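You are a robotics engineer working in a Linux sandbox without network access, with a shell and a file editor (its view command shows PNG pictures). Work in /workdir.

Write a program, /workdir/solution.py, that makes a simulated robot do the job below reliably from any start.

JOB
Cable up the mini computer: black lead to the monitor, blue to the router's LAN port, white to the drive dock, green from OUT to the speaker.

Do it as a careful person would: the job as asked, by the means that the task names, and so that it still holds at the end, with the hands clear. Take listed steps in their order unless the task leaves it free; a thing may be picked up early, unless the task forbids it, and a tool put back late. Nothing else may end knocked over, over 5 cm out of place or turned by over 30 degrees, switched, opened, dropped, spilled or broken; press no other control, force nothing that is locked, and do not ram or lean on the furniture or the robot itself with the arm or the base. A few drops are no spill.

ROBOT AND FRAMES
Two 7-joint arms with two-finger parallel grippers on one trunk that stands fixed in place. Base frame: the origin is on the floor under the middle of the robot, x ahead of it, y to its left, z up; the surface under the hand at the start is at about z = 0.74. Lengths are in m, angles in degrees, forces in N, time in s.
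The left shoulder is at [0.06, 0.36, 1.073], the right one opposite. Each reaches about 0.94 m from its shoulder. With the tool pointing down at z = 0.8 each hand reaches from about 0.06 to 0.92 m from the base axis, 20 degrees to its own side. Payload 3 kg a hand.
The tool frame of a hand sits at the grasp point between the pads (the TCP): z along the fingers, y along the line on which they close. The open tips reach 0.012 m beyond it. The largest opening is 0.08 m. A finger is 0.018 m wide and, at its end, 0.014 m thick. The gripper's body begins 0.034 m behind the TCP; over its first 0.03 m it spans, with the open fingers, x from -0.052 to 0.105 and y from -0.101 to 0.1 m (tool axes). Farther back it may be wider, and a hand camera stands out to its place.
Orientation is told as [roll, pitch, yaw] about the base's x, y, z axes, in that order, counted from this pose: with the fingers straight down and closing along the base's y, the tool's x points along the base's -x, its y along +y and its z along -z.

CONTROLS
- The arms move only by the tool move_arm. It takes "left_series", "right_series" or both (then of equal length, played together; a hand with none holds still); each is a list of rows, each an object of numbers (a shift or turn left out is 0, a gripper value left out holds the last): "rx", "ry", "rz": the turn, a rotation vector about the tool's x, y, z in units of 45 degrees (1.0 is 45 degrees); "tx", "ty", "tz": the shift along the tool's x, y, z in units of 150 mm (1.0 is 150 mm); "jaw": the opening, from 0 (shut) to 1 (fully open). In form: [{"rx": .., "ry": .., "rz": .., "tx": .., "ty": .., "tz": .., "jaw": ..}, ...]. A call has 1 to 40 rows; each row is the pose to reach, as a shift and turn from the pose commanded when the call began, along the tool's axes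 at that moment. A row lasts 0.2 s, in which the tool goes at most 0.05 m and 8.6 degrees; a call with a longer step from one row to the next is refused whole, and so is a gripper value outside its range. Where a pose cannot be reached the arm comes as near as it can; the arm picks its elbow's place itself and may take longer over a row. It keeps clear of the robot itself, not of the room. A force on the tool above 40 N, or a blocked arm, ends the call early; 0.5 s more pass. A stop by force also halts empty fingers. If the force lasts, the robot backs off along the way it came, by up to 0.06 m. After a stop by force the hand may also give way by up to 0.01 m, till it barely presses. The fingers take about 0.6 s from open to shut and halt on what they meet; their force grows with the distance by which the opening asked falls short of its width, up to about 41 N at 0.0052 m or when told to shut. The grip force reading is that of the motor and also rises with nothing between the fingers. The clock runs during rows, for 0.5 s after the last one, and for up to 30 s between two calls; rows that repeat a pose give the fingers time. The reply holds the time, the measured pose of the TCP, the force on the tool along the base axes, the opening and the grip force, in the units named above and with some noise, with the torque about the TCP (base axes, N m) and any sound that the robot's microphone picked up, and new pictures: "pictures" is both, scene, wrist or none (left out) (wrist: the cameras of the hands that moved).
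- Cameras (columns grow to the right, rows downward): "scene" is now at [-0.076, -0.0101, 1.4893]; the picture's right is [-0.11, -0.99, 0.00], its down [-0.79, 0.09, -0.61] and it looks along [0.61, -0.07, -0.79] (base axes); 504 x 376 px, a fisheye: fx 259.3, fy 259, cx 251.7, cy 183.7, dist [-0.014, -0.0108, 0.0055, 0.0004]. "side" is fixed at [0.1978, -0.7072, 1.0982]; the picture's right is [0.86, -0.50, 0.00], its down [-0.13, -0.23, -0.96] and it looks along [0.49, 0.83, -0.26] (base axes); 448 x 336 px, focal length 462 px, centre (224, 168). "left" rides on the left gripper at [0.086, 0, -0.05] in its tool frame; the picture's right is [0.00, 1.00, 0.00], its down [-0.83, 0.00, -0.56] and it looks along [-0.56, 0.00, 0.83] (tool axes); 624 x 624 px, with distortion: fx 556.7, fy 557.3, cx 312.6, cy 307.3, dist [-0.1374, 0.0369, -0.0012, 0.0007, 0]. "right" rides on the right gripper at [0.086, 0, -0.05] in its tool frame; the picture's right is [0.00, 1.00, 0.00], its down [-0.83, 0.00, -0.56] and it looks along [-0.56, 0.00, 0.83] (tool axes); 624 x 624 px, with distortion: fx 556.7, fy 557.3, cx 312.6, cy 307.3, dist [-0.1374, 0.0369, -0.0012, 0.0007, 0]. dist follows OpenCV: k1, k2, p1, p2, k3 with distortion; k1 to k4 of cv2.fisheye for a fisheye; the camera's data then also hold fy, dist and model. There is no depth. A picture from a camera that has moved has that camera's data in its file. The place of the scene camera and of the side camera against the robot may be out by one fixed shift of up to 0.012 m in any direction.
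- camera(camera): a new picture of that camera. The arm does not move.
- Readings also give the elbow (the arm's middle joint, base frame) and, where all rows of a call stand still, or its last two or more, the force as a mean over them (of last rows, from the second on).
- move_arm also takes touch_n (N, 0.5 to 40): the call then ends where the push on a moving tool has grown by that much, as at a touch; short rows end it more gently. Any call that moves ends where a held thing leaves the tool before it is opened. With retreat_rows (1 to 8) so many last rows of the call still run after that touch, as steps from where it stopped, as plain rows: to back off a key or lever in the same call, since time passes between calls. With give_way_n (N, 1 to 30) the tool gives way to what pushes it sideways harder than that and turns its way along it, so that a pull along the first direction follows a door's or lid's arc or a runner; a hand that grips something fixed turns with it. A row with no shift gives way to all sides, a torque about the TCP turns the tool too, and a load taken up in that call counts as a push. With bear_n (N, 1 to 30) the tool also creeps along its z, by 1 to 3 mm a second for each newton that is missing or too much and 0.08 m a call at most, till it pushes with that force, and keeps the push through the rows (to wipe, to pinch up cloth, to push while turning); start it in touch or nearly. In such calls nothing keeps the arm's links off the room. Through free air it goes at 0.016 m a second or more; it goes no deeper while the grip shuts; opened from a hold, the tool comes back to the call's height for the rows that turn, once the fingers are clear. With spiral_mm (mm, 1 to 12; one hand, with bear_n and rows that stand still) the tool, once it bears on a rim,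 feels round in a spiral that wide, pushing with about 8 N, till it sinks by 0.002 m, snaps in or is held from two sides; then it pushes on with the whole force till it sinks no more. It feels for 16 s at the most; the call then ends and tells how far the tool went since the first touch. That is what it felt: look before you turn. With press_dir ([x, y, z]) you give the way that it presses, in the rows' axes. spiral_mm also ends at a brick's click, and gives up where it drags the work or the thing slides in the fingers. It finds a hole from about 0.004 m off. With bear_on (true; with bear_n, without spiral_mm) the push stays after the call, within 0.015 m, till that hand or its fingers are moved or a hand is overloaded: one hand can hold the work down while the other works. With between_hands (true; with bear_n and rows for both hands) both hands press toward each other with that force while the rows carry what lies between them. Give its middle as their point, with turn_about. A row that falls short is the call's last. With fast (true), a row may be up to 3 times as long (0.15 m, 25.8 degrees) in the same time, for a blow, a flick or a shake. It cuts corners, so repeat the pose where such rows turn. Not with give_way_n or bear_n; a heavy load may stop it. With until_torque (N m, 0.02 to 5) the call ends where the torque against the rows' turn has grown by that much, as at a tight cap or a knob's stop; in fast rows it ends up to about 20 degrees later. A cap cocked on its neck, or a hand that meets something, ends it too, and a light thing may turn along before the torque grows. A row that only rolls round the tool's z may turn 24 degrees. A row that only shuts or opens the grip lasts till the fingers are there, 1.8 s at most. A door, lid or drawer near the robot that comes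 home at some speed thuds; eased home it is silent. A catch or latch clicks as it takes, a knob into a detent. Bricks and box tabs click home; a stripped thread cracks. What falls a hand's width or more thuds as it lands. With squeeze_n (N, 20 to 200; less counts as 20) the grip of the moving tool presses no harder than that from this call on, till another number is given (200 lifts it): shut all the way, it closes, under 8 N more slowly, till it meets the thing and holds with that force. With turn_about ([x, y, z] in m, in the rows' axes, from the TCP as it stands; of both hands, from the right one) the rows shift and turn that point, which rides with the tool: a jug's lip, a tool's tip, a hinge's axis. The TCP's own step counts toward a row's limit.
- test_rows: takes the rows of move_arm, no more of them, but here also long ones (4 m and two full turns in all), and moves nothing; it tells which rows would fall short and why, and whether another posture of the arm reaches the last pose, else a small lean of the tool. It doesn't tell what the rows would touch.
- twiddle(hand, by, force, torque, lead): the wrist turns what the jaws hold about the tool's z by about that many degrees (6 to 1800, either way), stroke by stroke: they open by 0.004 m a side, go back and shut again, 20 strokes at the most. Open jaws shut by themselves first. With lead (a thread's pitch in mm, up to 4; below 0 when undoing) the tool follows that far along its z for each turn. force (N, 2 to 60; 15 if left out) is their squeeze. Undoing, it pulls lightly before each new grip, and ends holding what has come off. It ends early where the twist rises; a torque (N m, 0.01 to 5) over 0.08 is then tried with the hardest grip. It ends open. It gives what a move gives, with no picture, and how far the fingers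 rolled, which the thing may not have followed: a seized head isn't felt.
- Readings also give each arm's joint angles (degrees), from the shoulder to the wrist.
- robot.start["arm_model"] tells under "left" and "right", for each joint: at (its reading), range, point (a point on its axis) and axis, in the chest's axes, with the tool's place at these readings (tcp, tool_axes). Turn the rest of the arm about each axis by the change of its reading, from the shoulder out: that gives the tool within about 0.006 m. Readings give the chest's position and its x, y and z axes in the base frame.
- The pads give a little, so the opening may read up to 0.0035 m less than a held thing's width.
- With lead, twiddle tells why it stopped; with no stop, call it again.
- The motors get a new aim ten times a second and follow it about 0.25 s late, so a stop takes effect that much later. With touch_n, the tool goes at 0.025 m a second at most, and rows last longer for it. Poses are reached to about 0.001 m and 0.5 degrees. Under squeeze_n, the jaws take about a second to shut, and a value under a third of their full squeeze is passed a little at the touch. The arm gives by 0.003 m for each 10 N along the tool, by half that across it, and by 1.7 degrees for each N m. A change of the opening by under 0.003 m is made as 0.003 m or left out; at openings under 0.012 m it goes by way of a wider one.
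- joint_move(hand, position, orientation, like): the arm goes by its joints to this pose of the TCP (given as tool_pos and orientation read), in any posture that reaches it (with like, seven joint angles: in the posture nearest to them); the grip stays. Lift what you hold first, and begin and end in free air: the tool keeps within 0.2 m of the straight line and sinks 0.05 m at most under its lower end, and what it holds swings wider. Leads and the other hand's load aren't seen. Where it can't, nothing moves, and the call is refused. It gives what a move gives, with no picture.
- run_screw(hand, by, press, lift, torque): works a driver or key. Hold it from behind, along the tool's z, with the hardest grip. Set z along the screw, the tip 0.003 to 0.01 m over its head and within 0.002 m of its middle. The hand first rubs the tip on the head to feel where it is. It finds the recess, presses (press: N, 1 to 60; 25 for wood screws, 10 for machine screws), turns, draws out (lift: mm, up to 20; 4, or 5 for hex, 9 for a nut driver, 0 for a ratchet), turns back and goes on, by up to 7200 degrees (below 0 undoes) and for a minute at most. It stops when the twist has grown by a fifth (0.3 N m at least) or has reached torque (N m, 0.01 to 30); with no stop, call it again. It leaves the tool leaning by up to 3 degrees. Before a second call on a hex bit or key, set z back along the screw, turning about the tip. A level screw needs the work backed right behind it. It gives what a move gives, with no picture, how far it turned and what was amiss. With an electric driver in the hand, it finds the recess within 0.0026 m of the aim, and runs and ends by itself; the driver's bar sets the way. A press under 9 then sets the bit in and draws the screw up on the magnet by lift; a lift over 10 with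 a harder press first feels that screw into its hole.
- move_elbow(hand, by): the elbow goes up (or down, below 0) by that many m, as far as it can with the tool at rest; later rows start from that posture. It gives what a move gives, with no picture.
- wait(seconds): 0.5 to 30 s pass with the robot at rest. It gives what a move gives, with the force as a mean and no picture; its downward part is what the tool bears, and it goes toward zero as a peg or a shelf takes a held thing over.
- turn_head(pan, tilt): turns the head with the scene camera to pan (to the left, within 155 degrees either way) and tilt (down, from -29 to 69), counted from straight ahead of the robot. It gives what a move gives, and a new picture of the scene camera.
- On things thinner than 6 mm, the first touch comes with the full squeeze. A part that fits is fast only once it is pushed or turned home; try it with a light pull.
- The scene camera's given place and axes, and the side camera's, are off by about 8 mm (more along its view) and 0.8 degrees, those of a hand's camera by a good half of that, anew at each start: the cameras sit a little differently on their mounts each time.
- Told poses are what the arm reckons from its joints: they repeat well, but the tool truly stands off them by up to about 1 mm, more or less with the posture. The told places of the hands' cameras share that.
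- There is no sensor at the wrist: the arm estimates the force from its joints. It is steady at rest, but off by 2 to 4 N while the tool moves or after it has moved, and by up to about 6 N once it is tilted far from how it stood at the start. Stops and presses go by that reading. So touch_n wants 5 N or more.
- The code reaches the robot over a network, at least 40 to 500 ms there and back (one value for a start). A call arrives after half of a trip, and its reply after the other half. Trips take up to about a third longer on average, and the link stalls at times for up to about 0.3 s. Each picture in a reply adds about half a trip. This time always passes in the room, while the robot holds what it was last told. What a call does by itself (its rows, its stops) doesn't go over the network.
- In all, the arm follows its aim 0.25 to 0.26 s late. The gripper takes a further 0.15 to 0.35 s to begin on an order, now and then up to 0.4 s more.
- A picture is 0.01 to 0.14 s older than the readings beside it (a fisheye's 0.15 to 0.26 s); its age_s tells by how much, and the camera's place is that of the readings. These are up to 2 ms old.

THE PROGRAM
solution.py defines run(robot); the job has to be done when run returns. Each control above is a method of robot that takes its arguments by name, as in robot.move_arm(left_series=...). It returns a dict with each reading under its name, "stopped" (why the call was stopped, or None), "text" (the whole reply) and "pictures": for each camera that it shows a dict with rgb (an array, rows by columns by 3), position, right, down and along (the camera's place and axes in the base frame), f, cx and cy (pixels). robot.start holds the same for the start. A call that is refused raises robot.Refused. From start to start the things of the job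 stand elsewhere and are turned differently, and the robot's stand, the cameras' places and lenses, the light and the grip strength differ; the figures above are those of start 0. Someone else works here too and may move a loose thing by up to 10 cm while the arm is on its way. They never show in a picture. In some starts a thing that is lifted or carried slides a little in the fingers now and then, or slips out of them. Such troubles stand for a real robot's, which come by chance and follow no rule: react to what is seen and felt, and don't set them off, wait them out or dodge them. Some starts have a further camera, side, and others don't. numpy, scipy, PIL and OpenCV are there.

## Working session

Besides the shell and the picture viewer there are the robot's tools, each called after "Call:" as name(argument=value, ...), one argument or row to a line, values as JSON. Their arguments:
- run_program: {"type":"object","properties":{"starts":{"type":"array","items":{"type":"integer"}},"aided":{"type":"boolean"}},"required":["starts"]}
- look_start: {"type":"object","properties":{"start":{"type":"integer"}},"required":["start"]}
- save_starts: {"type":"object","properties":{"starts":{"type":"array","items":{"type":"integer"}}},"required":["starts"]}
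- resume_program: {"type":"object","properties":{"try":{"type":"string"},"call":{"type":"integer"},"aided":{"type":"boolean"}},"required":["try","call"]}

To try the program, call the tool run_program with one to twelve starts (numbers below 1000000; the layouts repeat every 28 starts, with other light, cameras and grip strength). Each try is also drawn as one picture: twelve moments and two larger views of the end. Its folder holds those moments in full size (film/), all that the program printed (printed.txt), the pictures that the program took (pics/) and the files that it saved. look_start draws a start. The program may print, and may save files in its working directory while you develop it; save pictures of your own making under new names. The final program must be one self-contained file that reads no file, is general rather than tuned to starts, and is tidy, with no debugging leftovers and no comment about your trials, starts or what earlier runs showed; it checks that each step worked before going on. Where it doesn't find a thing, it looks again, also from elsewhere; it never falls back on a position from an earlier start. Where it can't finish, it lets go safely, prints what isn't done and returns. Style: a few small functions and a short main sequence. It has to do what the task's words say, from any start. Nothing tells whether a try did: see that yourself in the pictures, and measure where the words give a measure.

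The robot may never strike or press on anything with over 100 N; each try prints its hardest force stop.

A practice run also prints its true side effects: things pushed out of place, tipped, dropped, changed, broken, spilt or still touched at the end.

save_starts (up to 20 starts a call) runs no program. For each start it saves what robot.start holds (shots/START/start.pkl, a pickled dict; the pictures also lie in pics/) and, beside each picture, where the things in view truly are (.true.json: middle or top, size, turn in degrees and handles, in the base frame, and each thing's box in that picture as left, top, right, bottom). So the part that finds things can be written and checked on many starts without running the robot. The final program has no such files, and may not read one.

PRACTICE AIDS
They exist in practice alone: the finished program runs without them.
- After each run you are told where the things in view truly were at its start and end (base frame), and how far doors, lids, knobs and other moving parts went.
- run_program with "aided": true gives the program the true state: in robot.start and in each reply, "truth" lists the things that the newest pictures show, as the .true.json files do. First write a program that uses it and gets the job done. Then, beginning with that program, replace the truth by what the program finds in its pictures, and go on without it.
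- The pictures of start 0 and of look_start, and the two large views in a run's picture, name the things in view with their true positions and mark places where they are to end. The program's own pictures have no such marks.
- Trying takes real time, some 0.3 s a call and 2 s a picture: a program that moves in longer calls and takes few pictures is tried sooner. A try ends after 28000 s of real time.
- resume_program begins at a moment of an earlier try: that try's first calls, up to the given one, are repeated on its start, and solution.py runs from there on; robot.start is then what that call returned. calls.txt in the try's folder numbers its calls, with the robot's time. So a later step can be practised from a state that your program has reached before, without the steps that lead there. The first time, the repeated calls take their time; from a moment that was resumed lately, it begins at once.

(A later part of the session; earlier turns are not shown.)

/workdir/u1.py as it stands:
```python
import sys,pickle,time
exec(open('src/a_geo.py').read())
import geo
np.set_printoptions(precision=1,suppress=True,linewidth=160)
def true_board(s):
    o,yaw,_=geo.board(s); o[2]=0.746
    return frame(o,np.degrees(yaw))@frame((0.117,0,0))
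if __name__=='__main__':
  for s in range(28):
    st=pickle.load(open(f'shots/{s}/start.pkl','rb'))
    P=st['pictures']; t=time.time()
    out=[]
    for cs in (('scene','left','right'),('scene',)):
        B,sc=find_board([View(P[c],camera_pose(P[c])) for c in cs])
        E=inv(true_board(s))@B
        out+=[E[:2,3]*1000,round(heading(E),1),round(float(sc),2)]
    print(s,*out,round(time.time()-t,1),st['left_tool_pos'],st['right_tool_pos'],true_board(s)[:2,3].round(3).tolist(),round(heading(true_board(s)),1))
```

```bash
cd /workdir && cat src/c_arm.py
```

```text
# ---------------------------------------------------------------- room for the hand
ACROSS = np.linspace(-1, 1, 5)
HAND = np.concatenate([part.reshape(-1, 3) for part in (
    lattice(0.021 * ACROSS, np.linspace(-0.088, 0.088, 23), [-0.034]),             # the gripper's body
    lattice(0.021 * ACROSS, [-0.101, 0.101], [-0.045, -0.07]),
    lattice([-0.052, -0.04, -0.029], 0.018 * ACROSS, [-0.045, -0.082]),            # the box on its far side
    lattice([0.095], 0.021 * ACROSS, [-0.049]),                                    # the camera
    lattice([0.11], 0.021 * ACROSS, [-0.069]))])


def finger_points(opening, heights=(0.012, 0.004, -0.005)):
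    sideways = opening / 2 + np.array([0, 0.0035, 0.007, 0.0105, 0.014])
    return lattice(0.009 * ACROSS, np.r_[-sideways, sideways], heights).reshape(-1, 3)


def box(low, high, pose=np.eye(4)):
    return inv(pose), np.array(low), np.array(high)


def plug_box(lead, pose):
    w, h = lead.width / 2, lead.height / 2
    return box((-BODY - RELIEF / 2, -w, -h), (lead.nose[0], w, h), pose)


EQUIPMENT = [box((0, low, -1), (0.1, high, top)) for low, high, top in DEVICES] + [
    box((-0.007, -0.35, -1), (0, 0.37, 0.008)),                                    # the cradles' lips
    box((0.06, -0.35, -1), (0.1, 0.37, 0.2))]                                      # screen, aerials, drive


def distances(points, boxes):
    """How far each point stays outside all the boxes; below 0 inside one."""
    into, low, high = (np.array(part) for part in zip(*boxes))
    local = points @ into[:, :3, :3].transpose(0, 2, 1) + into[:, None, :3, 3]
    return np.maximum(low[:, None] - local, local - high[:, None]).max(2).min(0)


def clearance(points, boxes):
    return distances(points, boxes).min()


# ---------------------------------------------------------------- the arms
class Trouble(Exception):
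    """A step did not work out."""


class Notes:
    """What both arms have found out so far."""

    def __init__(self):
        self.used = set()                     # the sockets that a plug was pushed into
        self.home = set()                     # those in which it was heard to snap home
        self.pushes = Counter()               # how often the plug in each socket was pushed again
        self.doubted = []                     # places where a plug seemed to lie but could not be taken
        self.tried = []                       # places where the fingers were sent to take a plug
        self.left_at = None                   # where a loose plug last left the fingers


def count_near(places, point, within):
    return sum(norm(point - other) < within for other in places)


class Arm:
    """One arm with its camera. Its poses are given in the board frame."""

    def __init__(self, robot, side, board, notes):
        self.robot, self.side, self.board, self.notes, self.reading = robot, side, board, notes, robot.start
        self.sign = 1 if side == "left" else -1
        self.shoulder = np.add(robot.start["chest position"], (0.06, 0.36 * self.sign, 0))
        self.mount = inv(self.base_pose()) @ camera_pose(robot.start["pictures"][side])
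        self.other, self.parked, self.snapped = None, False, False
        self.lead = self.held = None          # the lead in the fingers, and its plug's pose in the tool frame

    def read(self, name):
        return np.array(self.reading[f"{self.side}_{name}"])

    def base_pose(self):
        roll, pitch, yaw = self.read("orientation")
        return hand_frame(self.read("tool_pos"), yaw, -pitch, roll)

    def pose(self):
        return inv(self.board) @ self.base_pose()

    def shifted(self, x=0, y=0, z=0):
        return frame((x, y, z)) @ self.pose()

    def send(self, rows, **options):
        try:
            self.reading = self.robot.move_arm(**{self.side + "_series": rows}, **options)
        except self.robot.Refused as refusal:
            raise Trouble(f"a move was refused: {refusal}")
        self.snapped |= bool(re.search(r"heard:.*(snap|click)", self.reading["text"]))
        return self.reading

    def grip(self, opening):
        self.send([{"jaw": opening / 0.08}] * 3)

    def move(self, *poses, step=0.035, jaw=None, **options):
        """Go through the poses. Unless a touch is expected, being stopped or falling short raises Trouble."""
        path = steps([self.pose(), *poses], step)
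        for first in range(1, len(path), 39):
            rows = [untwist(inv(self.pose()) @ pose) / np.repeat([0.15, np.pi / 4], 3) for pose in path[first:first + 39]]
            rows = [dict(zip(("tx", "ty", "tz", "rx", "ry", "rz"), row.tolist())) for row in rows + rows[-1:]]
            reply = self.send([row if jaw is None else {**row, "jaw": jaw / 0.08} for row in rows], **options)
            miss = untwist(inv(self.pose()) @ path[first:first + 39][-1])
            if reply["stopped"] or norm(miss[:3]) > 0.008 or norm(miss[3:]) > 0.06:
                if "touch_n" in options:
                    return
                raise Trouble(f"the {self.side} arm did not get there ({reply['stopped'] or 'out of reach'})")

    def travel(self, pose, **options):
        """Go there over the top of everything on the mat, with the other arm out of the way."""
        self.other.park()
        self.parked = False
        self.move(*self.route(pose), **options)

    def route(self, pose):
        """The poses to pass on the way: high enough for the hand to turn, and never the way round that winds the wrist."""
        for height in (0.1, 0.13, 0.16, 0.2):
            ends = [self.pose(), pose.copy()]
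            for end in ends:
                end[0, 3], end[2, 3] = min(end[0, 3], -0.11), max(end[2, 3], height)
            yaws = [hand_yaw(end) for end in ends]
            if np.ptp(yaws) > 150:
                ends.insert(1, hand_frame(sum(ends)[:3, 3] / 2, np.mean(yaws)))
            if min(clearance(place(passed, HAND), EQUIPMENT) for passed in steps(ends)) > 0.012:
                break
        return [*ends, pose]

    def swing(self, position, orientation, like):
        with suppress(self.robot.Refused):
            self.reading = self.robot.joint_move(hand=self.side, position=np.array(position).tolist(),
                                                 orientation=np.array(orientation).tolist(), like=np.array(like).tolist())

    def park(self):
        """Wait at the side. An arm that has wound itself up gets there by its joints."""
        if self.parked:
            return
        position = (0.48, 0.34 if self.sign > 0 else -0.42, 1.1)
        try:
            self.move(*self.route(inv(self.board) @ hand_frame(position)))
        except Trouble:
            with suppress(Trouble):
                self.move(self.shifted(x=-0.03, z=max(0.3 - self.pose()[2, 3], 0)))
            if self.pose()[2, 3] > 0.2:
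                self.swing(position, (0, 0, 0), self.robot.start[f"{self.side}_joint angles"])
            self.move(*self.route(inv(self.board) @ hand_frame(position)))
        self.parked = True

    def raise_elbow(self):
        """The elbow wanders to one side over many moves: bring it back above the arm."""
        j = self.read("joint angles")
        if abs(j[2]) > 25:
            self.swing(self.read("tool_pos"), self.read("orientation"), (j[0] + j[2], j[1], 0, j[3], 0, j[5], j[6]))

    def snap(self):
        return self.robot.camera(camera=self.side)["pictures"][self.side]

    def look(self):
        return View(self.snap(), self.pose() @ self.mount)

    def out_of_sight(self, point):
        """How far a point in the tool frame lies below the lower margin of the picture, as a slope."""
        lens = self.robot.start["pictures"][self.side]
        _, down, along = place(inv(self.mount), point)
        return max(down / along - (len(lens["rgb"]) - 8 - lens["cy"]) / lens["fy"], 0)

    def aimed(self, target, distance, yaw=0, tilt=0, roll=0):
        """The tool pose from which the camera looks at the target."""
        turned = hand_frame((0, 0, 0), yaw, tilt, roll)
        for far in np.arange(distance, 0.6, 0.02):
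            pose = self.in_reach(frame(target - place(turned @ self.mount, (0, 0, far))) @ turned)
            if clearance(place(pose, np.r_[HAND, finger_points(0.03)]), EQUIPMENT) > 0.015:
                break
        return pose

    def in_reach(self, pose):
        """The pose, drawn level toward the shoulder as far as the arm needs."""
        way = (place(inv(self.board), self.shoulder) - pose[:3, 3]) * (1, 1, 0)
        return min((frame(way * share) @ pose for share in np.arange(0, 0.3, 0.01)),
                   key=lambda near: max(self.strain(near), 0.975))

    def strain(self, pose):
        """How hard a pose is to reach; above 1 it is beyond the arm's length or the turn of its wrist."""
        pose = self.board @ pose
        wrist = place(pose, (0, 0, -0.207)) - self.shoulder
        along = wrist @ pose[:3, 2]
        turn = (hand_yaw(pose) - np.degrees(np.arctan2(wrist[1], wrist[0]))) * self.sign
        return max(np.hypot(along, np.sqrt(wrist @ wrist - along ** 2) - 0.088) / 0.7, turn / 108, turn / -150)


def locate_board(robot):
    """The board's rough pose from the first pictures, or else from a look round with the head."""
    pictures = robot.start["pictures"]
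    for pan in (0, 25, -25, None):
        board, score = find_board([View(p, camera_pose(p)) for name, p in pictures.items() if name != "side"])
        if score > 0.4:
            return board
        if pan is not None:
            pictures = robot.turn_head(pan=pan, tilt=40)["pictures"]
    raise Trouble("the mat with the devices was not found")


def calibrate(arm):
    """Find the board from above, then fit the camera's mount to the sockets as seen from several sides."""
    for attempt in range(3):
        with suppress(Trouble):
            arm.travel(arm.aimed((-0.1, (0.24 - 0.06 * attempt) * arm.sign, 0), 0.5, tilt=-10), jaw=0.08)
        board, score = find_board([View(arm.snap(), arm.base_pose() @ arm.mount)])
        if score > 0.3:
            arm.board = board
        shots = []
        for y, distance, yaw, tilt, roll in ((0.07, 0.28, 0, 33, 0), (0.02, 0.17, 0, 28, 0), (0.07, 0.25, 35, 20, 0),
                                             (0.07, 0.27, 0, 15, -20), (0.07, 0.25, -35, 20, 0), (0.09, 0.3, 0, 0, 0)):
            with suppress(Trouble):
                arm.move(arm.aimed((0, y * arm.sign, SOCKET_Z + 0.008), distance, yaw, tilt, roll * arm.sign))
            shots.append((arm.snap(), arm.base_pose()))
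        mount, board, agreeing = adjust_camera(shots, arm.mount, arm.board)
        if agreeing >= 20:
            arm.mount, arm.board = mount, board
            return
    raise Trouble(f"the {arm.side} camera did not find the sockets")


# ---------------------------------------------------------------- choosing a grip
Grasp = namedtuple("Grasp", "cost arm pose opening firm")      # firm: good for plugging in, not just for shifting


def seat(name):
    return frame((0, SOCKETS[name].y, SOCKET_Z))


def firm_style(name):
    """The hand's tilts and how far back it may hold the plug, best first. The tall speaker needs it leant far back."""
    return ((30,), (0.023,)) if name == "speaker" else ((15, 21, 27), (0.018, 0.021, 0.015))


def firm_pose(plug, name, roll=0):
    tilts, backs = firm_style(name)
    return grip_pose(plug @ frame((-backs[0], 0, 0)), tilts[0], roll)


def grip_pose(hold, tilt, roll=0, opening=0.02, tip_gap=0.0015):
    """The tool pose for a frame on a plug's axis, with the fingertips just past that axis or just above the mat."""
    pose = hold @ frame(roll=roll) @ hand_frame((0, 0, 0), 0, tilt)
    lowest = place(pose, finger_points(opening, [0.012]))[:, 2].min()
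    return pose @ frame((0, 0, min((tip_gap - lowest) / pose[2, 2], -0.008)))


def section(lead, pose):
    """The width of a plug's body at this pose in the tool frame, and how far the pads reach past its upper edges."""
    corners = place(pose, lattice([-BODY / 2], np.array([-1, 1]) * (lead.width / 2 - 0.002),
                                  np.array([-1, 1]) * (lead.height / 2 - 0.002)).reshape(-1, 3))
    upper = corners[corners[:, 2].argsort()[:2]]
    return np.ptp(corners[:, 1]) + 0.004, 0.012 - upper[:, 2].max() if abs(np.diff(upper[:, 1])) > 0.005 else 0


def grip_options(plug, lead, name, cramped):
    """Ways to hold a plug as (cost, pose, opening, firm). Near the devices the hand must roll away from them.

    In a cramped place it may also lean, and stand at an angle to the plug, which the jaws then turn into line."""
    tilts, backs = firm_style(name)
    ways = []
    for tilt, back, roll, gap in product(tilts, backs, range(-6, 7), (0.0015, 0.0035) if lead.height > 0.013 else [0.0015]):
        cost = 0.3 * (tilt - tilts[0]) + 300 * abs(back - backs[0]) + 500 * (gap - 0.0015) + 0.15 * abs(roll)
        ways.append((cost, plug @ frame((-back, 0, 0)), tilt, roll, gap, True))
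    stances = product((0, 25, -25, 50, -50), (0, 30)) if cramped else [(0, 0)]
    for (skew, tilt), back, flip, roll, gap in product(stances, (0.015, 0.022, 0.009), (0, 180), range(-20, 21, 4),
                                                       (0.001, 0.0045, 0.015)):
        cost = 15 + 300 * abs(back - 0.015) + 500 * gap + flip / 45 + (abs(skew) + tilt) / 10
        ways.append((cost, frame(place(plug, (-back, 0, 0)), heading(plug) + flip + skew), tilt, roll, gap, False))
    for (cost, hold, tilt, roll, gap, firm), play in product(ways, (0.003, 0.005, 0.008)):
        opening = section(lead, inv(grip_pose(hold, tilt, roll)) @ plug)[0] + play + 0.04 * abs(hold[:3, 1] @ plug[:3, 0])
        pose = grip_pose(hold, tilt, roll, opening, gap)
        if firm or section(lead, inv(pose) @ plug)[1] > 0.001:
            yield cost + 0.25 * abs(roll) - 250 * min(play, 0.006), pose, opening, firm


def choose_grasp(arms, survey, lead, plug, name, cramped=False):
    """The best way for one of the arms to take this plug; None if there is no room for any."""
    notes, grasps = arms[0].notes, []
    others = [plug_box(*thing) for thing in survey.plugs if thing[1] is not plug]
    others += [plug_box(other, seat(used)) for other in LEADS for used in other.sockets if used in notes.used]
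    cords = [box((-0.075, -0.007, -1), (0, 0.007, 0.003), seat(used)) for used in notes.used - {name}]
    for cost, pose, opening, firm in grip_options(plug, lead, name, cramped):
        hand, fingers = place(pose, HAND), place(pose, finger_points(opening))
        hand_room, finger_room = clearance(hand, EQUIPMENT + others), clearance(fingers, EQUIPMENT + others)
        if hand_room < 0.002 or finger_room < -0.001 or hand[:, 2].min() < 0.009:
            continue
        if cords:
            cost += 4000 * max(0.003 - clearance(np.r_[hand, fingers], cords), 0)
        tips = place(pose, finger_points(opening + 0.002, [0.012]))
        if len(survey.views) > 1:
            cost += 100 * survey.clutter(tips) * (1 if tips[:, 2].min() < 0.003 else 0.3)
        cost += 10 * count_near(notes.tried, pose[:3, 3], 0.003) - 1000 * (min(hand_room, 0.004) + min(finger_room, 0.003))
        for arm in arms:
            strain = max(arm.strain(pose), arm.strain(seat(name) @ inv(plug) @ pose) if firm else 0)
            unseen = firm * arm.out_of_sight(place(inv(pose) @ plug, (0, 0, lead.height / 2)))
            if strain < 1:
                grasps.append(Grasp(cost + 10 * max(strain, 0.85) + min(400 * unseen, 8), arm, pose, opening, firm))
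    if not grasps and not cramped:
        return choose_grasp(arms, survey, lead, plug, name, cramped=True)
    return min(grasps, key=lambda grasp: grasp.cost, default=None)


def release_pose(spot, held):
    """The tool pose that sets a held plug down at the spot, or tips it toward that as far as the hand can roll."""
    fingers = inv(held)[:3, 2]
    roll = np.degrees(np.arctan2(fingers[1], -fingers[2]))
    pose = spot @ frame(roll=np.clip(roll, -38, 38) - roll) @ inv(held)
    lowest = place(pose, np.r_[HAND, finger_points(0.026)])[:, 2].min()
    return frame((0, 0, max(0.002 - lowest, 0.001))) @ pose, abs(roll)


def choose_release(arm, survey, plug, name):
    """Where to put down a held plug, close to where it lay, so that a hand can then take it firmly."""
    ground = lattice(np.arange(-0.054, 0.012, 0.003), np.arange(-0.027, 0.028, 0.003), [0]).reshape(-1, 3)
    own = [box((-0.06, -0.018, -1), (0.03, 0.018, 1), frame(middle(plug), heading(plug)))]
    choices = []
    for x, y, turn, flip in product(np.arange(-0.15, -0.06, 0.01), np.arange(-0.12, 0.121, 0.015), range(-60, 61, 15), (0, 180)):
        spot = frame((x, np.clip(middle(plug)[1] + y, -0.35, 0.35), arm.lead.height / 2), heading(plug) + turn)
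        spot = spot @ frame((BODY / 2, 0, 0))
        pose, roll = release_pose(spot, arm.held @ frame(roll=flip))
        if roll > 110:
            continue
        regrip = firm_pose(spot, name, -3 * np.sin(np.radians(heading(spot))))
        strain = min(max(a.strain(regrip), a.strain(seat(name) @ inv(spot) @ regrip)) for a in (arm, arm.other))
        room = min(clearance(place(p, HAND), EQUIPMENT) for p in (regrip, pose))
        points = place(spot, ground)
        cost = 200 * survey.clutter(points[distances(points, own) > 0]) + 200 * norm(middle(spot) - middle(plug))
        cost += 0.2 * abs(turn) + 0.02 * abs(heading(spot)) + 0.2 * roll + 5000 * max(0.008 - room, 0)
        choices.append((cost + 500 * (max(strain - 0.96, 0) + max(arm.strain(pose) - 0.98, 0)), pose))
    return min(choices, key=lambda choice: choice[0])[1]
```

```bash
cd /workdir && cat src/d_job.py
```

```text
# ---------------------------------------------------------------- handling a plug
def look_at(arm, target, distance, yaw=0, tilt=0):
    arm.travel(arm.aimed(target, distance, yaw, tilt), jaw=0.03)
    if distance > 0.3:
        arm.raise_elbow()
    return arm.look()


def search(arms, lead, name):
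    """Look over the mat, from one place after another, for a plug of this lead that can be taken."""
    notes, side, choices = arms[0].notes, np.sign(SOCKETS[lead.sockets[0]].y), []
    looks = [(x, y * side, yaw) for x, yaw in ((-0.11, 0), (-0.16, 30)) for y in (0.08, 0.28, -0.08, -0.28)]
    if notes.left_at is not None:
        looks.insert(0, (-0.11, np.clip(notes.left_at[1], -0.28, 0.28), 0))
    for x, y, yaw in looks:
        arm = min(arms, key=lambda a: a.strain(hand_frame((x, y, 0.2))) - 0.1 * (not a.parked))
        survey = Survey([look_at(arm, (x, y, 0), 0.36, -yaw * arm.sign, -5)], [lead])
        for _, plug in survey.plugs:
            whole = survey.views[0].covers(place(plug, lattice([-0.045, 0.018], [-0.01, 0.01], [0]).reshape(-1, 3)))
            grasp = whole and choose_grasp(arms, survey, lead, plug, name)
            if grasp:
                doubts = count_near(notes.doubted, middle(plug), 0.03)
                choices.append((doubts + 0.5 * (not grasp.firm) + norm(middle(plug) - seat(name)[:3, 3]) / 2, grasp, plug, survey))
        if any(choice[0] < 1 for choice in choices):
            break
    if not choices:
        raise Trouble(f"no loose {lead.name} plug was seen that could be taken")
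    return min(choices, key=lambda choice: choice[0])[1:]


def inspect(arm, lead, plug, yaw, name):
    """Look closely at a plug from its side and along it. Gives its pose and the way to take it."""
    target = middle(plug)
    turn = (75, 45, 100)[count_near(arm.notes.doubted, target, 0.03) % 3]
    aside = look_at(arm, target, 0.18, yaw - np.copysign(turn, yaw if abs(yaw) > 30 else -arm.sign))
    along = look_at(arm, target, 0.17, yaw, 8)
    for views in ([along, aside], [along], [aside]):
        survey = Survey(views, LEADS, target, 0.065)
        for owner, pose in survey.plugs:
            if owner is lead and norm(middle(pose) - target) < 0.015:
                grasp = choose_grasp([arm], survey, lead, pose, name)
                if grasp:
                    return pose, grasp
    arm.notes.doubted.append(target)
    raise Trouble(f"on a closer look there is no {lead.name} plug to be taken here")


def lower_fingers(arm, pose):
    """Come down gently to this pose; where a finger lands on something, try a little to either side."""
    height = 0.038
    for aside in (0, 0.0014, -0.0014):
        goal = pose @ frame((0, aside, 0))
        arm.move(frame((0, 0, height)) @ goal)
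        arm.move(goal, step=0.004, touch_n=7)
        short = arm.pose()[2, 3] - goal[2, 3]
        if short < 0.0025:
            return
        height = short + 0.004
        arm.move(arm.shifted(z=0.004))
    raise Trouble("the fingers came down on something")


def take(arm, lead, plug, grasp):
    """Come down over the plug and shut the jaws on it."""
    arm.notes.tried.append(grasp.pose[:3, 3])
    arm.travel(frame((0, 0, 0.045)) @ grasp.pose, jaw=grasp.opening)
    lower_fingers(arm, grasp.pose)
    arm.lead, arm.held, arm.snapped = lead, inv(grasp.pose) @ plug, False
    arm.grip(0)
    check_grip(arm, grasp.firm)
    if arm.read("finger_gap") < lead.width + 0.004:           # the jaws have turned it into line
        arm.held = frame(yaw=90 - (heading(arm.held) + 90) % 180) @ arm.held


def check_grip(arm, firm=True):
    gap, lead = arm.read("finger_gap"), arm.lead
    least, most = (lead.width, lead.width) if firm else (lead.height, np.hypot(lead.width, BODY + RELIEF))
    if not least - 0.003 < gap < most + 0.0005:
        raise Trouble(f"the {lead.name} plug is not between the fingers")


def carry(arm, *plug_poses):
    arm.move(*[pose @ inv(arm.held) for pose in plug_poses], step=0.022)
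    check_grip(arm)


def lift(arm):
    """Raise the held plug off the mat and draw it back to where the hand can turn."""
    plug = arm.pose() @ arm.held
    up = frame((0, 0, 0.024)) @ plug
    carry(arm, frame((0, 0, 0.012)) @ plug, up, frame((min(-0.115 - middle(plug)[0], 0), 0, 0.005)) @ up)


def let_go(arm):
    """Open just enough to free the plug, and draw the hand away."""
    if arm.lead:
        arm.notes.left_at = arm.pose()[:3, 3]
        arm.grip(max(arm.read("finger_gap") + 0.0045, 0.0155))
    arm.lead = arm.held = None
    clear = arm.pose() @ frame((0, 0, -0.022))
    arm.move(clear, frame((-0.015, 0, 0.03)) @ clear, step=0.02)


def shift(arm, release):
    """Lift the held plug a little and put it down with the tool at the release pose."""
    up, over = arm.shifted(z=0.02), frame((0, 0, 0.02)) @ release
    arm.move(up, frame(over[:3, 3] - up[:3, 3]) @ up, over, step=0.015)
    arm.move(release, step=0.006, touch_n=7)
    let_go(arm)


def fetch(arms, lead, name):
    """Take a loose plug of this lead in a firm grip, first shifting it if it lies badly. Gives the arm."""
    for _ in range(4):
        grasp, plug, overview = search(arms, lead, name)
        arm = grasp.arm
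        plug, grasp = inspect(arm, lead, plug, hand_yaw(grasp.pose), name)
        take(arm, lead, plug, grasp)
        if grasp.firm:
            lift(arm)
            return arm
        shift(arm, choose_release(arm, overview, plug, name))
    raise Trouble(f"no firm grip on the {lead.name} plug")


def see_in_hand(arm):
    """Measure how the plug sits in the fingers, with the mat behind it."""
    y = (arm.pose() @ arm.held)[1, 3]
    carry(arm, arm.in_reach(frame((-0.105, y, 0.033), pitch=30) @ inv(arm.held)) @ arm.held)
    half = arm.read("finger_gap") / 2
    pads = [lattice([-0.009, 0.009], [side * half, side * 0.03], [-0.006, 0.012]).reshape(-1, 3) for side in (-1, 1)]
    views, parts = [View(arm.snap(), arm.mount)], plug_parts(arm.lead, nose=False)
    held, score = fit_plug(views, parts, arm.held, IN_HAND, covers=pads)
    if score < 0.75:
        guesses = [held] + [frame((x, 0, 0.01), pitch=pitch) @ frame((0, 0, -0.01)) @ arm.held
                            for x, pitch in product((0, 0.005, -0.005), (0, 10, -10, 20, -20))]
        fits = [fit_plug(views, parts, guess, IN_HAND, covers=pads) for guess in guesses]
        held, score = max(fits, key=lambda fit: fit[1] - 0.3 * norm(untwist(inv(arm.held) @ fit[0])[3:]))
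    if score < 0.45:
        raise Trouble(f"the {arm.lead.name} plug sits askew in the fingers")
    arm.held = held


def see_socket(arm, name):
    """Measure the pose that the plug must reach, by looking at the socket from both its sides."""
    nominal, sightings = seat(name)[:3, 3], []
    for side in (1, -1):
        arm.move(hand_frame(nominal + (-0.085, 0.03 * side * arm.sign, 0.044), tilt=28), step=0.022)
        view = arm.look()
        hole = find_hole(view, SOCKETS[name], nominal, 0.006)
        if hole is not None:
            sightings.append((view, view.project(hole)))
    if not sightings:
        raise Trouble(f"the {name} socket was not seen")
    fit = least_squares(lambda d: np.concatenate([v.project(nominal + d) - at for v, at in sightings] + [d[:1] * 500]),
                        np.zeros(3), x_scale=0.001)
    return frame(nominal + fit.x)


def holds(arm):
    """Whether the held plug stays where it is under a light pull."""
    start = arm.pose()
    arm.move(arm.shifted(x=-0.0035), step=0.002, touch_n=15)
    if start[0, 3] - arm.pose()[0, 3] > 0.0025:
        return False
    arm.move(arm.shifted(x=0.002))
    return True


def push_home(arm, name, socket):
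    """Push the held plug straight in; if it does not snap, feel for the hole and push harder. Tells whether it holds."""
    arm.notes.used.add(name)
    arm.notes.home.discard(name)
    depth = -(inv(socket) @ arm.pose() @ arm.held)[0, 3]
    arm.move(arm.shifted(x=max(depth, 0) + 0.013), step=0.0015, touch_n=arm.lead.push)
    if not arm.snapped:
        arm.send([{}] * 3, bear_n=30, spiral_mm=3, press_dir=arm.pose()[0, :3].tolist())
    arm.snapped &= (fast := holds(arm))
    if arm.snapped:
        arm.notes.home.add(name)
    return fast


def insert(arm, name):
    """Bring the held plug to the socket, plug it in and let go."""
    y = (arm.pose() @ arm.held)[1, 3]
    carry(arm, arm.in_reach(frame((-0.095, y, 0.045)) @ inv(arm.held)) @ arm.held)
    for _ in range(3):
        carry(arm, frame((-0.085, SOCKETS[name].y, 0.048)))
        socket = see_socket(arm, name)
        carry(arm, socket @ frame((-0.085, 0, 0.008)))
        see_in_hand(arm)
        if clearance(place(seat(name) @ inv(arm.held), HAND), EQUIPMENT) < 0.001:
            raise Trouble("the hand would touch the device")
        carry(arm, socket @ frame((-0.075, 0, 0.004)), socket @ frame((-arm.lead.nose[0] - 0.015, 0, 0)))
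        for gap in (0.007, 0.003):
            carry(arm, socket @ frame((-arm.lead.nose[0] - gap, 0, 0)))
        arm.notes.pushes[name] = 0
        if push_home(arm, name, socket) or not draw_back(arm):
            return let_go(arm)
    raise Trouble(f"the {arm.lead.name} plug did not go in")


def draw_back(arm):
    """Draw the held plug away from the socket, unless it sticks there. Tells whether it came free."""
    goal = arm.shifted(x=-0.025)
    arm.move(goal, step=0.004, touch_n=12)
    return arm.pose()[0, 3] < goal[0, 3] + 0.005


def push_again(arms, lead, name, plug):
    """Take a plug that may stand out of its socket where it is, and push it home."""
    pose = firm_pose(plug, name)
    arm = min(arms, key=lambda a: a.strain(pose))
    arm.notes.pushes[name] += 1
    take(arm, lead, plug, Grasp(0, arm, pose, lead.width + 0.008, True))
    push_home(arm, name, seat(name))
    let_go(arm)


def recover(arm):
    """Put down whatever the hand still holds, and take the arm away."""
    with suppress(Trouble):
        if arm.lead and arm.read("finger_gap") > 0.003 and arm.pose()[2, 3] > 0.028:
            arm.move(arm.shifted(x=min(-0.125 - arm.pose()[0, 3], 0)), step=0.01, touch_n=15)
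            arm.move(hand_frame((*arm.pose()[:2, 3], 0.016), hand_yaw(arm.pose()), 15), step=0.006, touch_n=7)
    with suppress(Trouble):
        if arm.lead or arm.pose()[2, 3] < 0.08:
            let_go(arm)
    with suppress(Trouble):
        arm.park()


def see_seated(arms, lead, name):
    """The pose of this lead's plug in the socket, as seen from above; None if it is not there."""
    target = seat(name)[:3, 3] - (0.02, 0, 0)
    arm = min(arms, key=lambda a: a.strain(hand_frame(target, tilt=15)) - 0.1 * (not a.parked))
    guesses = [seat(name) @ frame((-out, 0, 0)) for out in np.arange(0, lead.nose[0], 0.002)]
    for yaw, tilt in ((0, -10), (25, 0), (-25, 0)):
        views = [look_at(arm, target, 0.24, yaw, tilt)]
        plug, score = best_fits(views, plug_parts(lead, nose=False), guesses, IN_SOCKET, (4, 3, 2.5))[0]
        if score > 0.45:
            return plug
    return None


def connect(arms, lead, name):
    """Work at this socket until a plug of this lead is seen to sit in it. Tells whether that came about."""
    notes = arms[0].notes
    notes.left_at = None
    for _ in range(8):
        try:
            plug = see_seated(arms, lead, name) if name in notes.used else None
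            if plug is None:
                insert(fetch(arms, lead, name), name)
            elif name in notes.home and plug[0, 3] > -0.004:
                return True
            elif notes.pushes[name] < 2:
                push_again(arms, lead, name, plug)
            else:
                return name in notes.home or plug[0, 3] > -0.0015
        except Trouble as trouble:
            print(f"Trying again, {lead.name} lead to {name}: {trouble}.")
            for arm in arms:
                recover(arm)
    return False


def set_up(robot):
    board, notes = locate_board(robot), Notes()
    arms = left, right = Arm(robot, "left", board, notes), Arm(robot, "right", board, notes)
    left.other, right.other = right, left
    calibrate(right)
    left.board = right.board
    calibrate(left)
    return arms


def run(robot):
    try:
        arms = set_up(robot)
    except Trouble as trouble:
        print(f"Not done: no lead is plugged in, as {trouble}.")
        return
    for _ in range(2):                        # the second round makes sure that nothing has come out again
        missing = [f"{lead.name} lead to {name}" for lead in LEADS for name in lead.sockets
                   if not connect(arms, lead, name)]
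    for arm in arms:
        with suppress(Trouble):
            arm.park()
    print(f"Not done: {', '.join(missing)}." if missing else "All four leads are plugged in at both ends.")
```

```bash
cd /workdir && cat dev.py x4.py brief.py u8.py; cp -r src old/src_018; ls runs | tail -20
```

```text
# ================================================================ development wrapper
import pickle, time, traceback
np.set_printoptions(precision=1,suppress=True,linewidth=200)
LOG=open('log.txt','a')
def log(*a): print(*a,file=LOG,flush=True)
def pz(P): 
    r=Rotation.from_matrix(P[:3,:3]).as_euler('xyz',degrees=True)
    return '(%.1f %.1f %.1f | %.1f %.1f %.1f)'%(*(P[:3,3]*1000),*r)
def tz(P): return pz(P@np.diag([-1.,1,-1,1]))
STATE={'n':0,'calls':0,'truth':None}
class Spy:
    def __init__(s,r): s._r=r; s.start=r.start; s.Refused=r.Refused
    def __getattr__(s,k):
        f=getattr(s._r,k)
        def g(**kw):
            STATE['calls']+=1
            L=f(**kw)
            if L.get('truth'): STATE['truth']=L['truth']
            return L
        return g
_send=Arm.send
def send(self,rows,**o):
    L=_send(self,rows,**o)
    extra=[l for l in L['text'].split('\n') if not l.startswith(('t:','left','right','chest','head','stop'))]
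    F=self.board[:3,:3].T@self.read('contact_force')
    st=L['stopped'] or ''
    log(f"   #{STATE['calls']} t={L['t']:.0f}",self.side[0],len(rows),tz(self.pose()),'F',F,'gap %.1f'%(self.read('finger_gap')*1000),o.get('touch_n',''),'TOUCH' if 'changed by as much' in st else st[:200],extra or '','j',self.read('joint angles').round().astype(int)[[0,2,3,6]])
    return L
Arm.send=send
def draw(view,parts,pose,covers=(),S=2,half=110,name='fit'):
    c=view.project(place(pose,[-0.015,0,0])).astype(int)
    pts,n,h=outline(view,pose,parts,list(covers))
    M=np.array([[S,0,-S*(c[0]-half)],[0,S,-S*(c[1]-half)]],float)
    im=cv2.warpAffine(np.ascontiguousarray(view.picture['rgb'][...,::-1]),M,(2*half*S,2*half*S),flags=cv2.INTER_CUBIC)
    for p in view.project(place(pose,pts)): cv2.circle(im,tuple(np.round((p-c+half)*S).astype(int)),1,(0,0,255),-1)
    cv2.imwrite(f"{name}_{view.picture['n']:03d}.jpg",im)
_look=Arm.snap
def snap(self):
    p=_look(self); n=STATE['calls']; p['n']=n
    pickle.dump(({a:b for a,b in p.items() if a!='rgb'},self.pose()@self.mount,self.mount,self.held,self.board,self.pose()),open(f"survey_{n:03d}.pkl",'wb'))
    return p
Arm.snap=snap
_fit=fit_plug
FITS=[]
def fit_plug(views,parts,guess,slack,reaches=(14,10,6,4,2.5),covers=()):
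    r=_fit(views,parts,guess,slack,reaches,covers)
    if slack is IN_HAND or slack is IN_SOCKET: FITS.append((views[0],parts,guess,covers,r,'hand' if slack is IN_HAND else 'seat'))
    return r
def flush():
    for n in sorted({f[0].picture['n'] for f in FITS}):
        F=[f for f in FITS if f[0].picture['n']==n]; v,parts,guess,covers,r,kind=max(F,key=lambda f:f[4][1])
        log('  fit',kind,f"#{n}",'change',pz(inv(F[0][2])@r[0]),'score %.2f (first %.2f of %d)'%(r[1],F[0][4][1],len(F)))
        draw(v,parts,r[0],covers,name=kind)
    FITS.clear()
_sv=Survey.__init__
def sv(self,views,*a):
    _sv(self,views,*a)
    log(f"  survey #{STATE['calls']}",*['%s(%.1f %.1f %.1f|%.0f %.0f %.0f)'%(l.name,*middle(p)*1000,*angles(p)) for l,p in self.plugs])
Survey.__init__=sv
_re=Arm.raise_elbow
def re_(self):
    a=self.read('joint angles'); n=STATE['calls']; _re(self)
    if STATE['calls']>n: log('  elbow',a.round(),'->',self.read('joint angles').round(),self.reading['stopped'])
Arm.raise_elbow=re_
def wrap(name,show=None):
    if name not in globals(): return
    f=globals()[name]
    def g(*a,**k):
        if not show: log('>',name,*[x.name if isinstance(x,Lead) else x.side if isinstance(x,Arm) else x for x in a if isinstance(x,(str,Lead,Arm))])
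        try: r=f(*a,**k); flush()
        except Trouble as e:
            flush()
            if not getattr(e,'told',0): log('!!',name,f"#{STATE['calls']}",e)
            e.told=1; raise
        if show: log('  =',name,show(r,*a))
        return r
    globals()[name]=g
wrap('find_board',lambda r,*a:(pz(r[0]),round(float(r[1]),2)))
wrap('adjust_camera',lambda r,sh,m,b:(pz(inv(m)@r[0]),pz(inv(b)@r[1]),pz(r[1]),r[2]))
wrap('see_socket',lambda r,*a:(a[1],pz(inv(seat(a[1]))@r)))
wrap('choose_grasp',lambda r,*a:r and f'{r.arm.side} {"firm" if r.firm else "loose"} cost {r.cost:.1f} {tz(r.pose)} open {r.opening*1000:.1f} strain {r.arm.strain(r.pose):.2f}')
wrap('choose_release',lambda r,arm,*a:'hand '+tz(r)+' plug '+pz(r@arm.held@frame((-BODY/2,0,0))))
wrap('see_in_hand',lambda r,arm:pz(np.diag([-1.,1,-1,1])@arm.held))
wrap('push_home',lambda r,arm,n,s,*a:(r,'SNAP' if arm.snapped else 'NO-SNAP',pz(inv(s)@arm.pose()@arm.held)))
def true_gap(arms,lead,name):
    T=STATE['truth']
    if not T: return ''
    B=inv(arms[0].board); at=seat(name)[:3,3]
    P=[(place(B,t['centre']),t) for t in T if t['name']==lead.name+' plug']
    D=[(place(B,t['centre']),t) for t in T if t.get('size',[0])[0]>0.09 and 0.77<t['centre'][2]<0.85]
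    if not P or not D: return ''
    p,t=min(P,key=lambda q:norm(q[0]-at)); d,u=min(D,key=lambda q:abs(q[0][1]-at[1]))
    return 'TRUE tip %.1f of %.1f (%s face %.1f)'%((p[0]+t['size'][2]/2-(d[0]-u['size'][1]/2))*1000,lead.nose[0]*1000,u['name'],(d[0]-u['size'][1]/2)*1000)
wrap('see_seated',lambda r,*a:(r is not None and pz(inv(seat(a[2]))@r),true_gap(*a)))
for n in ('calibrate','take','insert','shift','connect','recover','push_again'): wrap(n)
_run=run
def run(robot):
    t=time.time()
    try: _run(Spy(robot))
    finally: log('END real %.0f s'%(time.time()-t))


# ================================================================ stress test: artificial drops and slides
RNG=None
FAULTS={'left':4}
_carry=carry
def carry(arm,*poses):
    global RNG
    if RNG is None: RNG=np.random.default_rng(int(abs(arm.robot.start['left_tool_pos'][0]*1e4+arm.robot.start['pictures']['left']['f']*1e3)))
    u=RNG.random()
    if FAULTS['left']>0 and u<0.06:
        FAULTS['left']-=1
        path=steps([arm.pose(),*[p@inv(arm.held) for p in poses]],0.022); k=RNG.integers(1,len(path)+1)
        if k>1: arm.move(*path[1:k],step=0.03)
        log('!! FAULT drop',arm.lead.name,f"#{STATE['calls']}",'plug',pz(arm.pose()@arm.held))
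        arm.grip(arm.lead.width+0.006); arm.send([{}]*3); arm.grip(0)
    elif FAULTS['left']>0 and u<0.08:
        FAULTS['left']-=1
        d=RNG.normal(size=3)*(0.002,0.002,5)
        log('!! FAULT slide',arm.lead.name,f"#{STATE['calls']}",d*(1000,1000,1))
        arm.held=frame((d[0],0,d[1]+0.008),pitch=d[2])@frame((0,0,-0.008))@arm.held
    _carry(arm,*poses)
import sys,re
for r in sys.argv[1:]:
    L=open(r+'/log.txt').read().split('\n'); out=[]; cur=None; seen=[]
    for l in L:
        if l.startswith('> insert'): cur=l.split(); out.append('\n  %s %-14s'%(cur[2][0],' '.join(cur[3:])))
        elif 'fit hand' in l:
            m=re.search(r'#(\d+) change \((.*?)\) score (\S+) \(first \S+ of (\d+)',l); out.append(' #%s[%s]%s%s'%(m[1],m[2],m[3],'*' if m[4]!='1' else ''))
        elif 'stopped in row' in l and 'sank' in l or 'felt round' in l: out.append(' spiral')
        elif '= push_home' in l: out.append(' '+('SNAP' if "'SNAP" in l else 'nosnap')+('' if 'True' in l else '-loose'))
        elif l.startswith('> shift'): out.append(' +shift')
        elif l.startswith('> push_again'): out.append('\n    AGAIN')
        elif l.startswith('!!'): out.append('\n    '+l[:140])
        elif '= see_seated' in l:
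            m=re.search(r'\(\'?\(?(-?[\d.]+) ',l); t=re.search(r'tip (\S+) of (\S+)',l)
            seen.append((m[1] if m else 'None')+('/%.0f'%(float(t[1])-float(t[2])) if t else ''))
        elif l.startswith('END'): out.append('\n  '+l)
        elif 'adjust_camera' in l: out.append(' cal '+l.split(',')[-1].strip(') '))
        if re.search('heard: (?!snap)',l): out.append(' <%s %s>'%(l.split()[0],re.search('heard: ([a-z, ]+)',l)[1]))
    print('==',r,''.join(out),'last seen',*seen[-8:])
import pickle,time,sys
exec(open('src/a_geo.py').read()); exec(open('src/b_plug.py').read())
from pic import picfile
np.set_printoptions(precision=1,suppress=True,linewidth=200)
def load(run,n,kind='survey'):
    d=pickle.load(open(f'{run}/{kind}_{n:03d}.pkl','rb'))
    pic=dict(d[0]); pic['rgb']=cv2.imread(picfile(run,n))[...,::-1]
    return View(pic,d[1])
def show(s): return [(l.name,(middle(p)*1000).round(1).tolist(),angles(p).round().astype(int).tolist()) for l,p in s.plugs]
if __name__=='__main__':
  _fp=find_plugs
  def find_plugs(v,l,m):
    r=_fp(v,l,m); print('     ',l.name,[round(float(s),2) for p,s in r]); return r
  for run,ns in (('runs/013_start3',[(32,),(32,34),(46,),(46,48),(77,),(152,155),(257,259)]),('runs/013_start13',[(75,77),(119,),(119,121),(185,187)])):
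    for n in ns:
        t=time.time(); s=Survey([load(run,k) for k in n[::-1]],LEADS)
        print(run,n,'%.1fs'%(time.time()-t)); 
        for r in sorted(show(s)): print('   ',*r)
015_start2
015_start4
015_start7
016_start18
016_start2
017_start103
017_start209
017_start306
017_start414
017_start525
017_start610
018_start1000
018_start1001
018_start1011
018_start1012
018_start1013
018_start1014
018_start1015
018_start1016
019_start0
```

```bash
cd /workdir && python3 brief.py runs/018_start1014 | tail -60; cat u13.py
```

```text
== runs/018_start1014  cal 37 cal 36
  l monitor        #51[1.4 1.1 -0.9 | 0.6 0.5 0.1]0.83* SNAP +shift
  l computer VIDEO #96[1.1 0.7 0.1 | 1.9 -0.7 -0.3]0.87 SNAP
  l router LAN    
    !! FAULT drop blue #120 plug (-90.1 104.8 46.9 | -0.0 -0.2 0.1)
    !! insert #124 the blue plug is not between the fingers
  l router LAN    
    !! FAULT drop blue #147 plug (-139.3 64.9 39.8 | -0.1 -0.2 -41.0)
    !! insert #151 the blue plug is not between the fingers
  l router LAN     #175[-0.9 1.1 0.3 | -0.2 0.4 0.1]0.86
    !! FAULT drop blue #178 plug (-15.1 140.4 34.6 | -0.1 0.3 -0.1)
    !! insert #182 the blue plug is not between the fingers
  l router LAN     #205[-1.4 1.0 1.5 | 0.0 -2.1 0.1]0.84 SNAP
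  r drive dock     #441[-0.3 0.2 0.5 | 0.1 0.2 0.1]1.00
    !! FAULT drop white #443 plug (-15.8 -164.4 34.2 | 0.1 0.1 -0.1)
    !! insert #447 the white plug is not between the fingers
  r drive dock     #470[-0.5 0.2 1.1 | 0.1 0.5 -0.0]1.00 SNAP
  r computer USB   #500[-0.4 0.2 -0.7 | 0.3 0.3 0.0]1.00 SNAP
  r speaker        #532[0.4 0.2 -0.2 | -3.1 0.2 0.0]0.96 SNAP +shift
  l computer OUT   #578[-0.7 1.2 0.6 | -1.3 0.3 0.5]0.91 SNAP
  END real 2012 s last seen 0.1/1 1.1/1 0.8/-0 -0.8/1 0.0/0 -0.1/0 2.1/0 0.3/1
import pickle,time
exec(open('main.py').read())
from u1 import true_board
class R: pass
class S: plugs=[]; views=[0]
def pz(P): return '(%.1f %.1f %.1f | %.1f %.1f %.1f)'%(*(P[:3,3]*1000),*angles(P))
def tz(P): return pz(P@np.diag([-1.,1,-1,1]))
for st in range(28):
    r=R(); r.start=pickle.load(open(f'shots/{st}/start.pkl','rb')); B=true_board(st); used=Notes()
    arms=[Arm(r,s,B,used) for s in ('left','right')]; arms[0].other,arms[1].other=arms[1],arms[0]
    out=[]
    for lead,xs,sg in zip(LEADS,((-.1005,-.0585),(-.1345,-.1765),(-.1345,-.1765),(-.1005,-.0585)),(1,1,-1,-1)):
        for x,name in zip(xs,lead.sockets):
            p=frame((x,.085*sg,lead.height/2),-90*sg)@frame((BODY/2,0,0))
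            g=choose_grasp(arms,S,lead,p,name)
            out.append(g and '%s%s%.2f/%.2f'%(g.arm.side[0],'F' if g.firm else '-',g.arm.strain(g.pose),g.arm.strain(seat(name)@inv(p)@g.pose)))
    print(st,pz(B),*out)
```

```bash
cd /workdir && grep -n -A400 '> connect blue computer NET' runs/018_start1014/log.txt | grep -v '^\S*   #' | cut -c1-220 | head -90; cat runs/018_start1014/printed.txt
```

```text
263:> connect blue computer NET
265-  survey #217 blue(-90.5 90.8 7.1|-0 -0 -4) blue(8.0 144.7 7.1|-0 -0 -1)
266-  = choose_grasp left firm cost 0.0 (-95.7 91.1 15.4 | -0.0 -15.0 -3.7) open 23.0 strain 0.74
267-  = choose_grasp None
268-  = choose_grasp None
270-  survey #219 blue(-91.0 82.2 7.1|0 -0 -9) blue(11.1 125.3 7.1|-0 0 -177)
271-  = choose_grasp left firm cost 0.0 (-96.1 83.0 15.4 | 0.0 -15.0 -9.1) open 23.0 strain 0.74
272-  = choose_grasp None
273-  = choose_grasp None
275-  survey #221 blue(-91.0 97.1 7.2|-0 -0 3)
276-  = choose_grasp left firm cost 0.0 (-96.3 96.9 15.4 | -0.0 -15.0 2.6) open 23.0 strain 0.74
279-  survey #224
282-  survey #227 blue(-89.1 85.9 7.0|-0 -0 -3)
283-  = choose_grasp left firm cost 0.0 (-94.3 86.2 15.4 | -0.0 -15.0 -3.0) open 23.0 strain 0.74
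285-  elbow [ 25.  -7. -31. 135.  -8.  55. -33.] -> [ -7.  -6.   1. 135.  -4.  54. -36.] None
286-  survey #230 blue(-94.6 78.9 7.0|0 0 -12)
287-  = choose_grasp left firm cost 0.0 (-99.8 80.0 15.4 | 0.0 -15.0 -11.9) open 23.0 strain 0.73
289-  survey #232
292-  survey #235
296-  survey #240 blue(-101.0 90.3 18.1|77 -11 -2)
297-  survey #240
298-  survey #240
299-> recover left
301-> recover right
303-  elbow [ -5.   5.  26. 122.  -1.  58.  19.] -> [ 12.   5.   9. 122.   1.  58.  18.] None
304-  survey #244 blue(11.1 144.7 7.6|-90 0 177) blue(-90.6 90.8 7.1|-0 -0 -3)
305-  = choose_grasp None
306-  = choose_grasp None
307-  = choose_grasp left firm cost 0.0 (-95.8 91.1 15.4 | -0.0 -15.0 -3.0) open 23.0 strain 0.74
309-  survey #246 blue(-91.6 82.0 7.1|0 -0 -9)
310-  = choose_grasp left firm cost 0.0 (-96.7 82.8 15.4 | 0.0 -15.0 -9.1) open 23.0 strain 0.74
312-  survey #248 blue(-90.4 97.0 7.2|-0 -0 3)
313-  = choose_grasp left firm cost 0.0 (-95.6 96.8 15.4 | -0.0 -15.0 2.7) open 23.0 strain 0.74
316-  survey #251
319-  survey #254 blue(-88.5 85.7 7.0|-0 -0 -3)
320-  = choose_grasp left firm cost 0.0 (-93.8 86.0 15.4 | -0.0 -15.0 -2.8) open 23.0 strain 0.74
322-  survey #256 blue(-94.3 78.4 7.0|0 0 -12)
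323-  = choose_grasp left firm cost 0.0 (-99.4 79.5 15.4 | 0.0 -15.0 -12.1) open 23.0 strain 0.74
325-  survey #258 blue(-90.0 93.8 7.1|-0 -0 -2)
328-  survey #261
332-  survey #266 blue(-100.4 91.1 18.3|4 -10 -1)
333-  survey #266
334-  survey #266
335-> recover left
337-> recover right
339-  survey #269 blue(-90.5 90.4 7.1|-0 -0 -4) blue(12.1 144.3 7.1|0 0 179)
340-  = choose_grasp left firm cost 0.0 (-95.7 90.7 15.4 | -0.0 -15.0 -3.5) open 23.0 strain 0.74
341-  = choose_grasp None
342-  = choose_grasp None
344-  survey #271 blue(-91.0 82.1 7.1|-0 -0 -9) blue(10.8 125.1 7.1|-0 0 -177)
345-  = choose_grasp None
346-  = choose_grasp None
348-  elbow [  7.  18.  30. 107.  -6.  62.  38.] -> [ 31.  16.   4. 107.   3.  62.  31.] None
349-  survey #274 blue(-90.3 97.5 7.2|-0 -0 3)
350-  = choose_grasp left firm cost 0.0 (-95.5 97.2 15.4 | -0.0 -15.0 2.6) open 23.0 strain 0.74
353-  survey #277
356-  survey #280 blue(-88.8 86.2 7.0|-0 -0 -2)
357-  = choose_grasp left firm cost 0.0 (-94.1 86.4 15.4 | -0.0 -15.0 -2.5) open 23.0 strain 0.74
359-  survey #282 blue(-94.6 78.5 7.0|0 0 -11)
360-  = choose_grasp left firm cost 0.0 (-99.8 79.5 15.4 | 0.0 -15.0 -11.1) open 23.0 strain 0.73
362-  survey #284
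365-  survey #287
369-  survey #292 blue(-101.0 90.6 18.6|-1 -11 -2)
370-  survey #292
371-  survey #292
372-> recover left
374-> recover right
376-  survey #295 blue(-90.5 90.7 7.1|-0 -0 -3) blue(11.0 144.5 7.6|-90 0 176)
377-  = choose_grasp left firm cost 0.0 (-95.7 91.0 15.4 | -0.0 -15.0 -3.2) open 23.0 strain 0.74
378-  = choose_grasp None
379-  = choose_grasp None
381-  survey #297 blue(-91.1 82.2 7.1|0 -0 -10) blue(8.9 125.5 7.1|-0 0 -177)
382-  = choose_grasp left firm cost 0.0 (-96.3 83.0 15.4 | 0.0 -15.0 -9.7) open 23.0 strain 0.74
383-  = choose_grasp None
384-  = choose_grasp None
386-  survey #299 blue(-90.4 97.4 7.2|-0 -0 3)
387-  = choose_grasp left firm cost 0.0 (-95.7 97.1 15.4 | -0.0 -15.0 2.8) open 23.0 strain 0.74
390-  survey #302
393-  survey #305 blue(-88.6 85.9 7.0|-0 -0 -3)
394-  = choose_grasp left firm cost 0.0 (-93.9 86.2 15.4 | -0.0 -15.0 -2.7) open 23.0 strain 0.74
396-  survey #307 blue(-94.0 78.9 7.0|0 0 -12)
397-  = choose_grasp left firm cost 0.0 (-99.1 79.9 15.4 | 0.0 -15.0 -11.8) open 23.0 strain 0.74
399-  survey #309
402-  survey #312
406-  survey #317 blue(-101.1 90.7 18.6|-1 -10 -2)
407-  survey #317
408-  survey #317
409-> recover left
411-> recover right
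413-  survey #320 blue(-90.4 91.1 7.1|-0 -0 -3) blue(10.7 145.0 7.6|-90 0 177)
Trying again, blue lead to router LAN: the blue plug is not between the fingers.
Trying again, blue lead to router LAN: on a closer look there is no blue plug to be taken here.
Trying again, blue lead to router LAN: the blue plug is not between the fingers.
Trying again, blue lead to router LAN: the blue plug is not between the fingers.
Trying again, blue lead to computer NET: on a closer look there is no blue plug to be taken here.
Trying again, blue lead to computer NET: on a closer look there is no blue plug to be taken here.
Trying again, blue lead to computer NET: on a closer look there is no blue plug to be taken here.
Trying again, blue lead to computer NET: on a closer look there is no blue plug to be taken here.
Trying again, blue lead to computer NET: on a closer look there is no blue plug to be taken here.
Trying again, blue lead to computer NET: on a closer look there is no blue plug to be taken here.
Trying again, blue lead to computer NET: on a closer look there is no blue plug to be taken here.
Trying again, blue lead to computer NET: on a closer look there is no blue plug to be taken here.
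Trying again, white lead to drive dock: the white plug is not between the fingers.
Trying again, blue lead to computer NET: on a closer look there is no blue plug to be taken here.
Trying again, blue lead to computer NET: on a closer look there is no blue plug to be taken here.
Trying again, blue lead to computer NET: on a closer look there is no blue plug to be taken here.
Trying again, blue lead to computer NET: on a closer look there is no blue plug to be taken here.
Trying again, blue lead to computer NET: on a closer look there is no blue plug to be taken here.
Trying again, blue lead to computer NET: on a closer look there is no blue plug to be taken here.
Trying again, blue lead to computer NET: on a closer look there is no blue plug to be taken here.
Trying again, blue lead to computer NET: on a closer look there is no blue plug to be taken here.
Not done: blue lead to computer NET.
```

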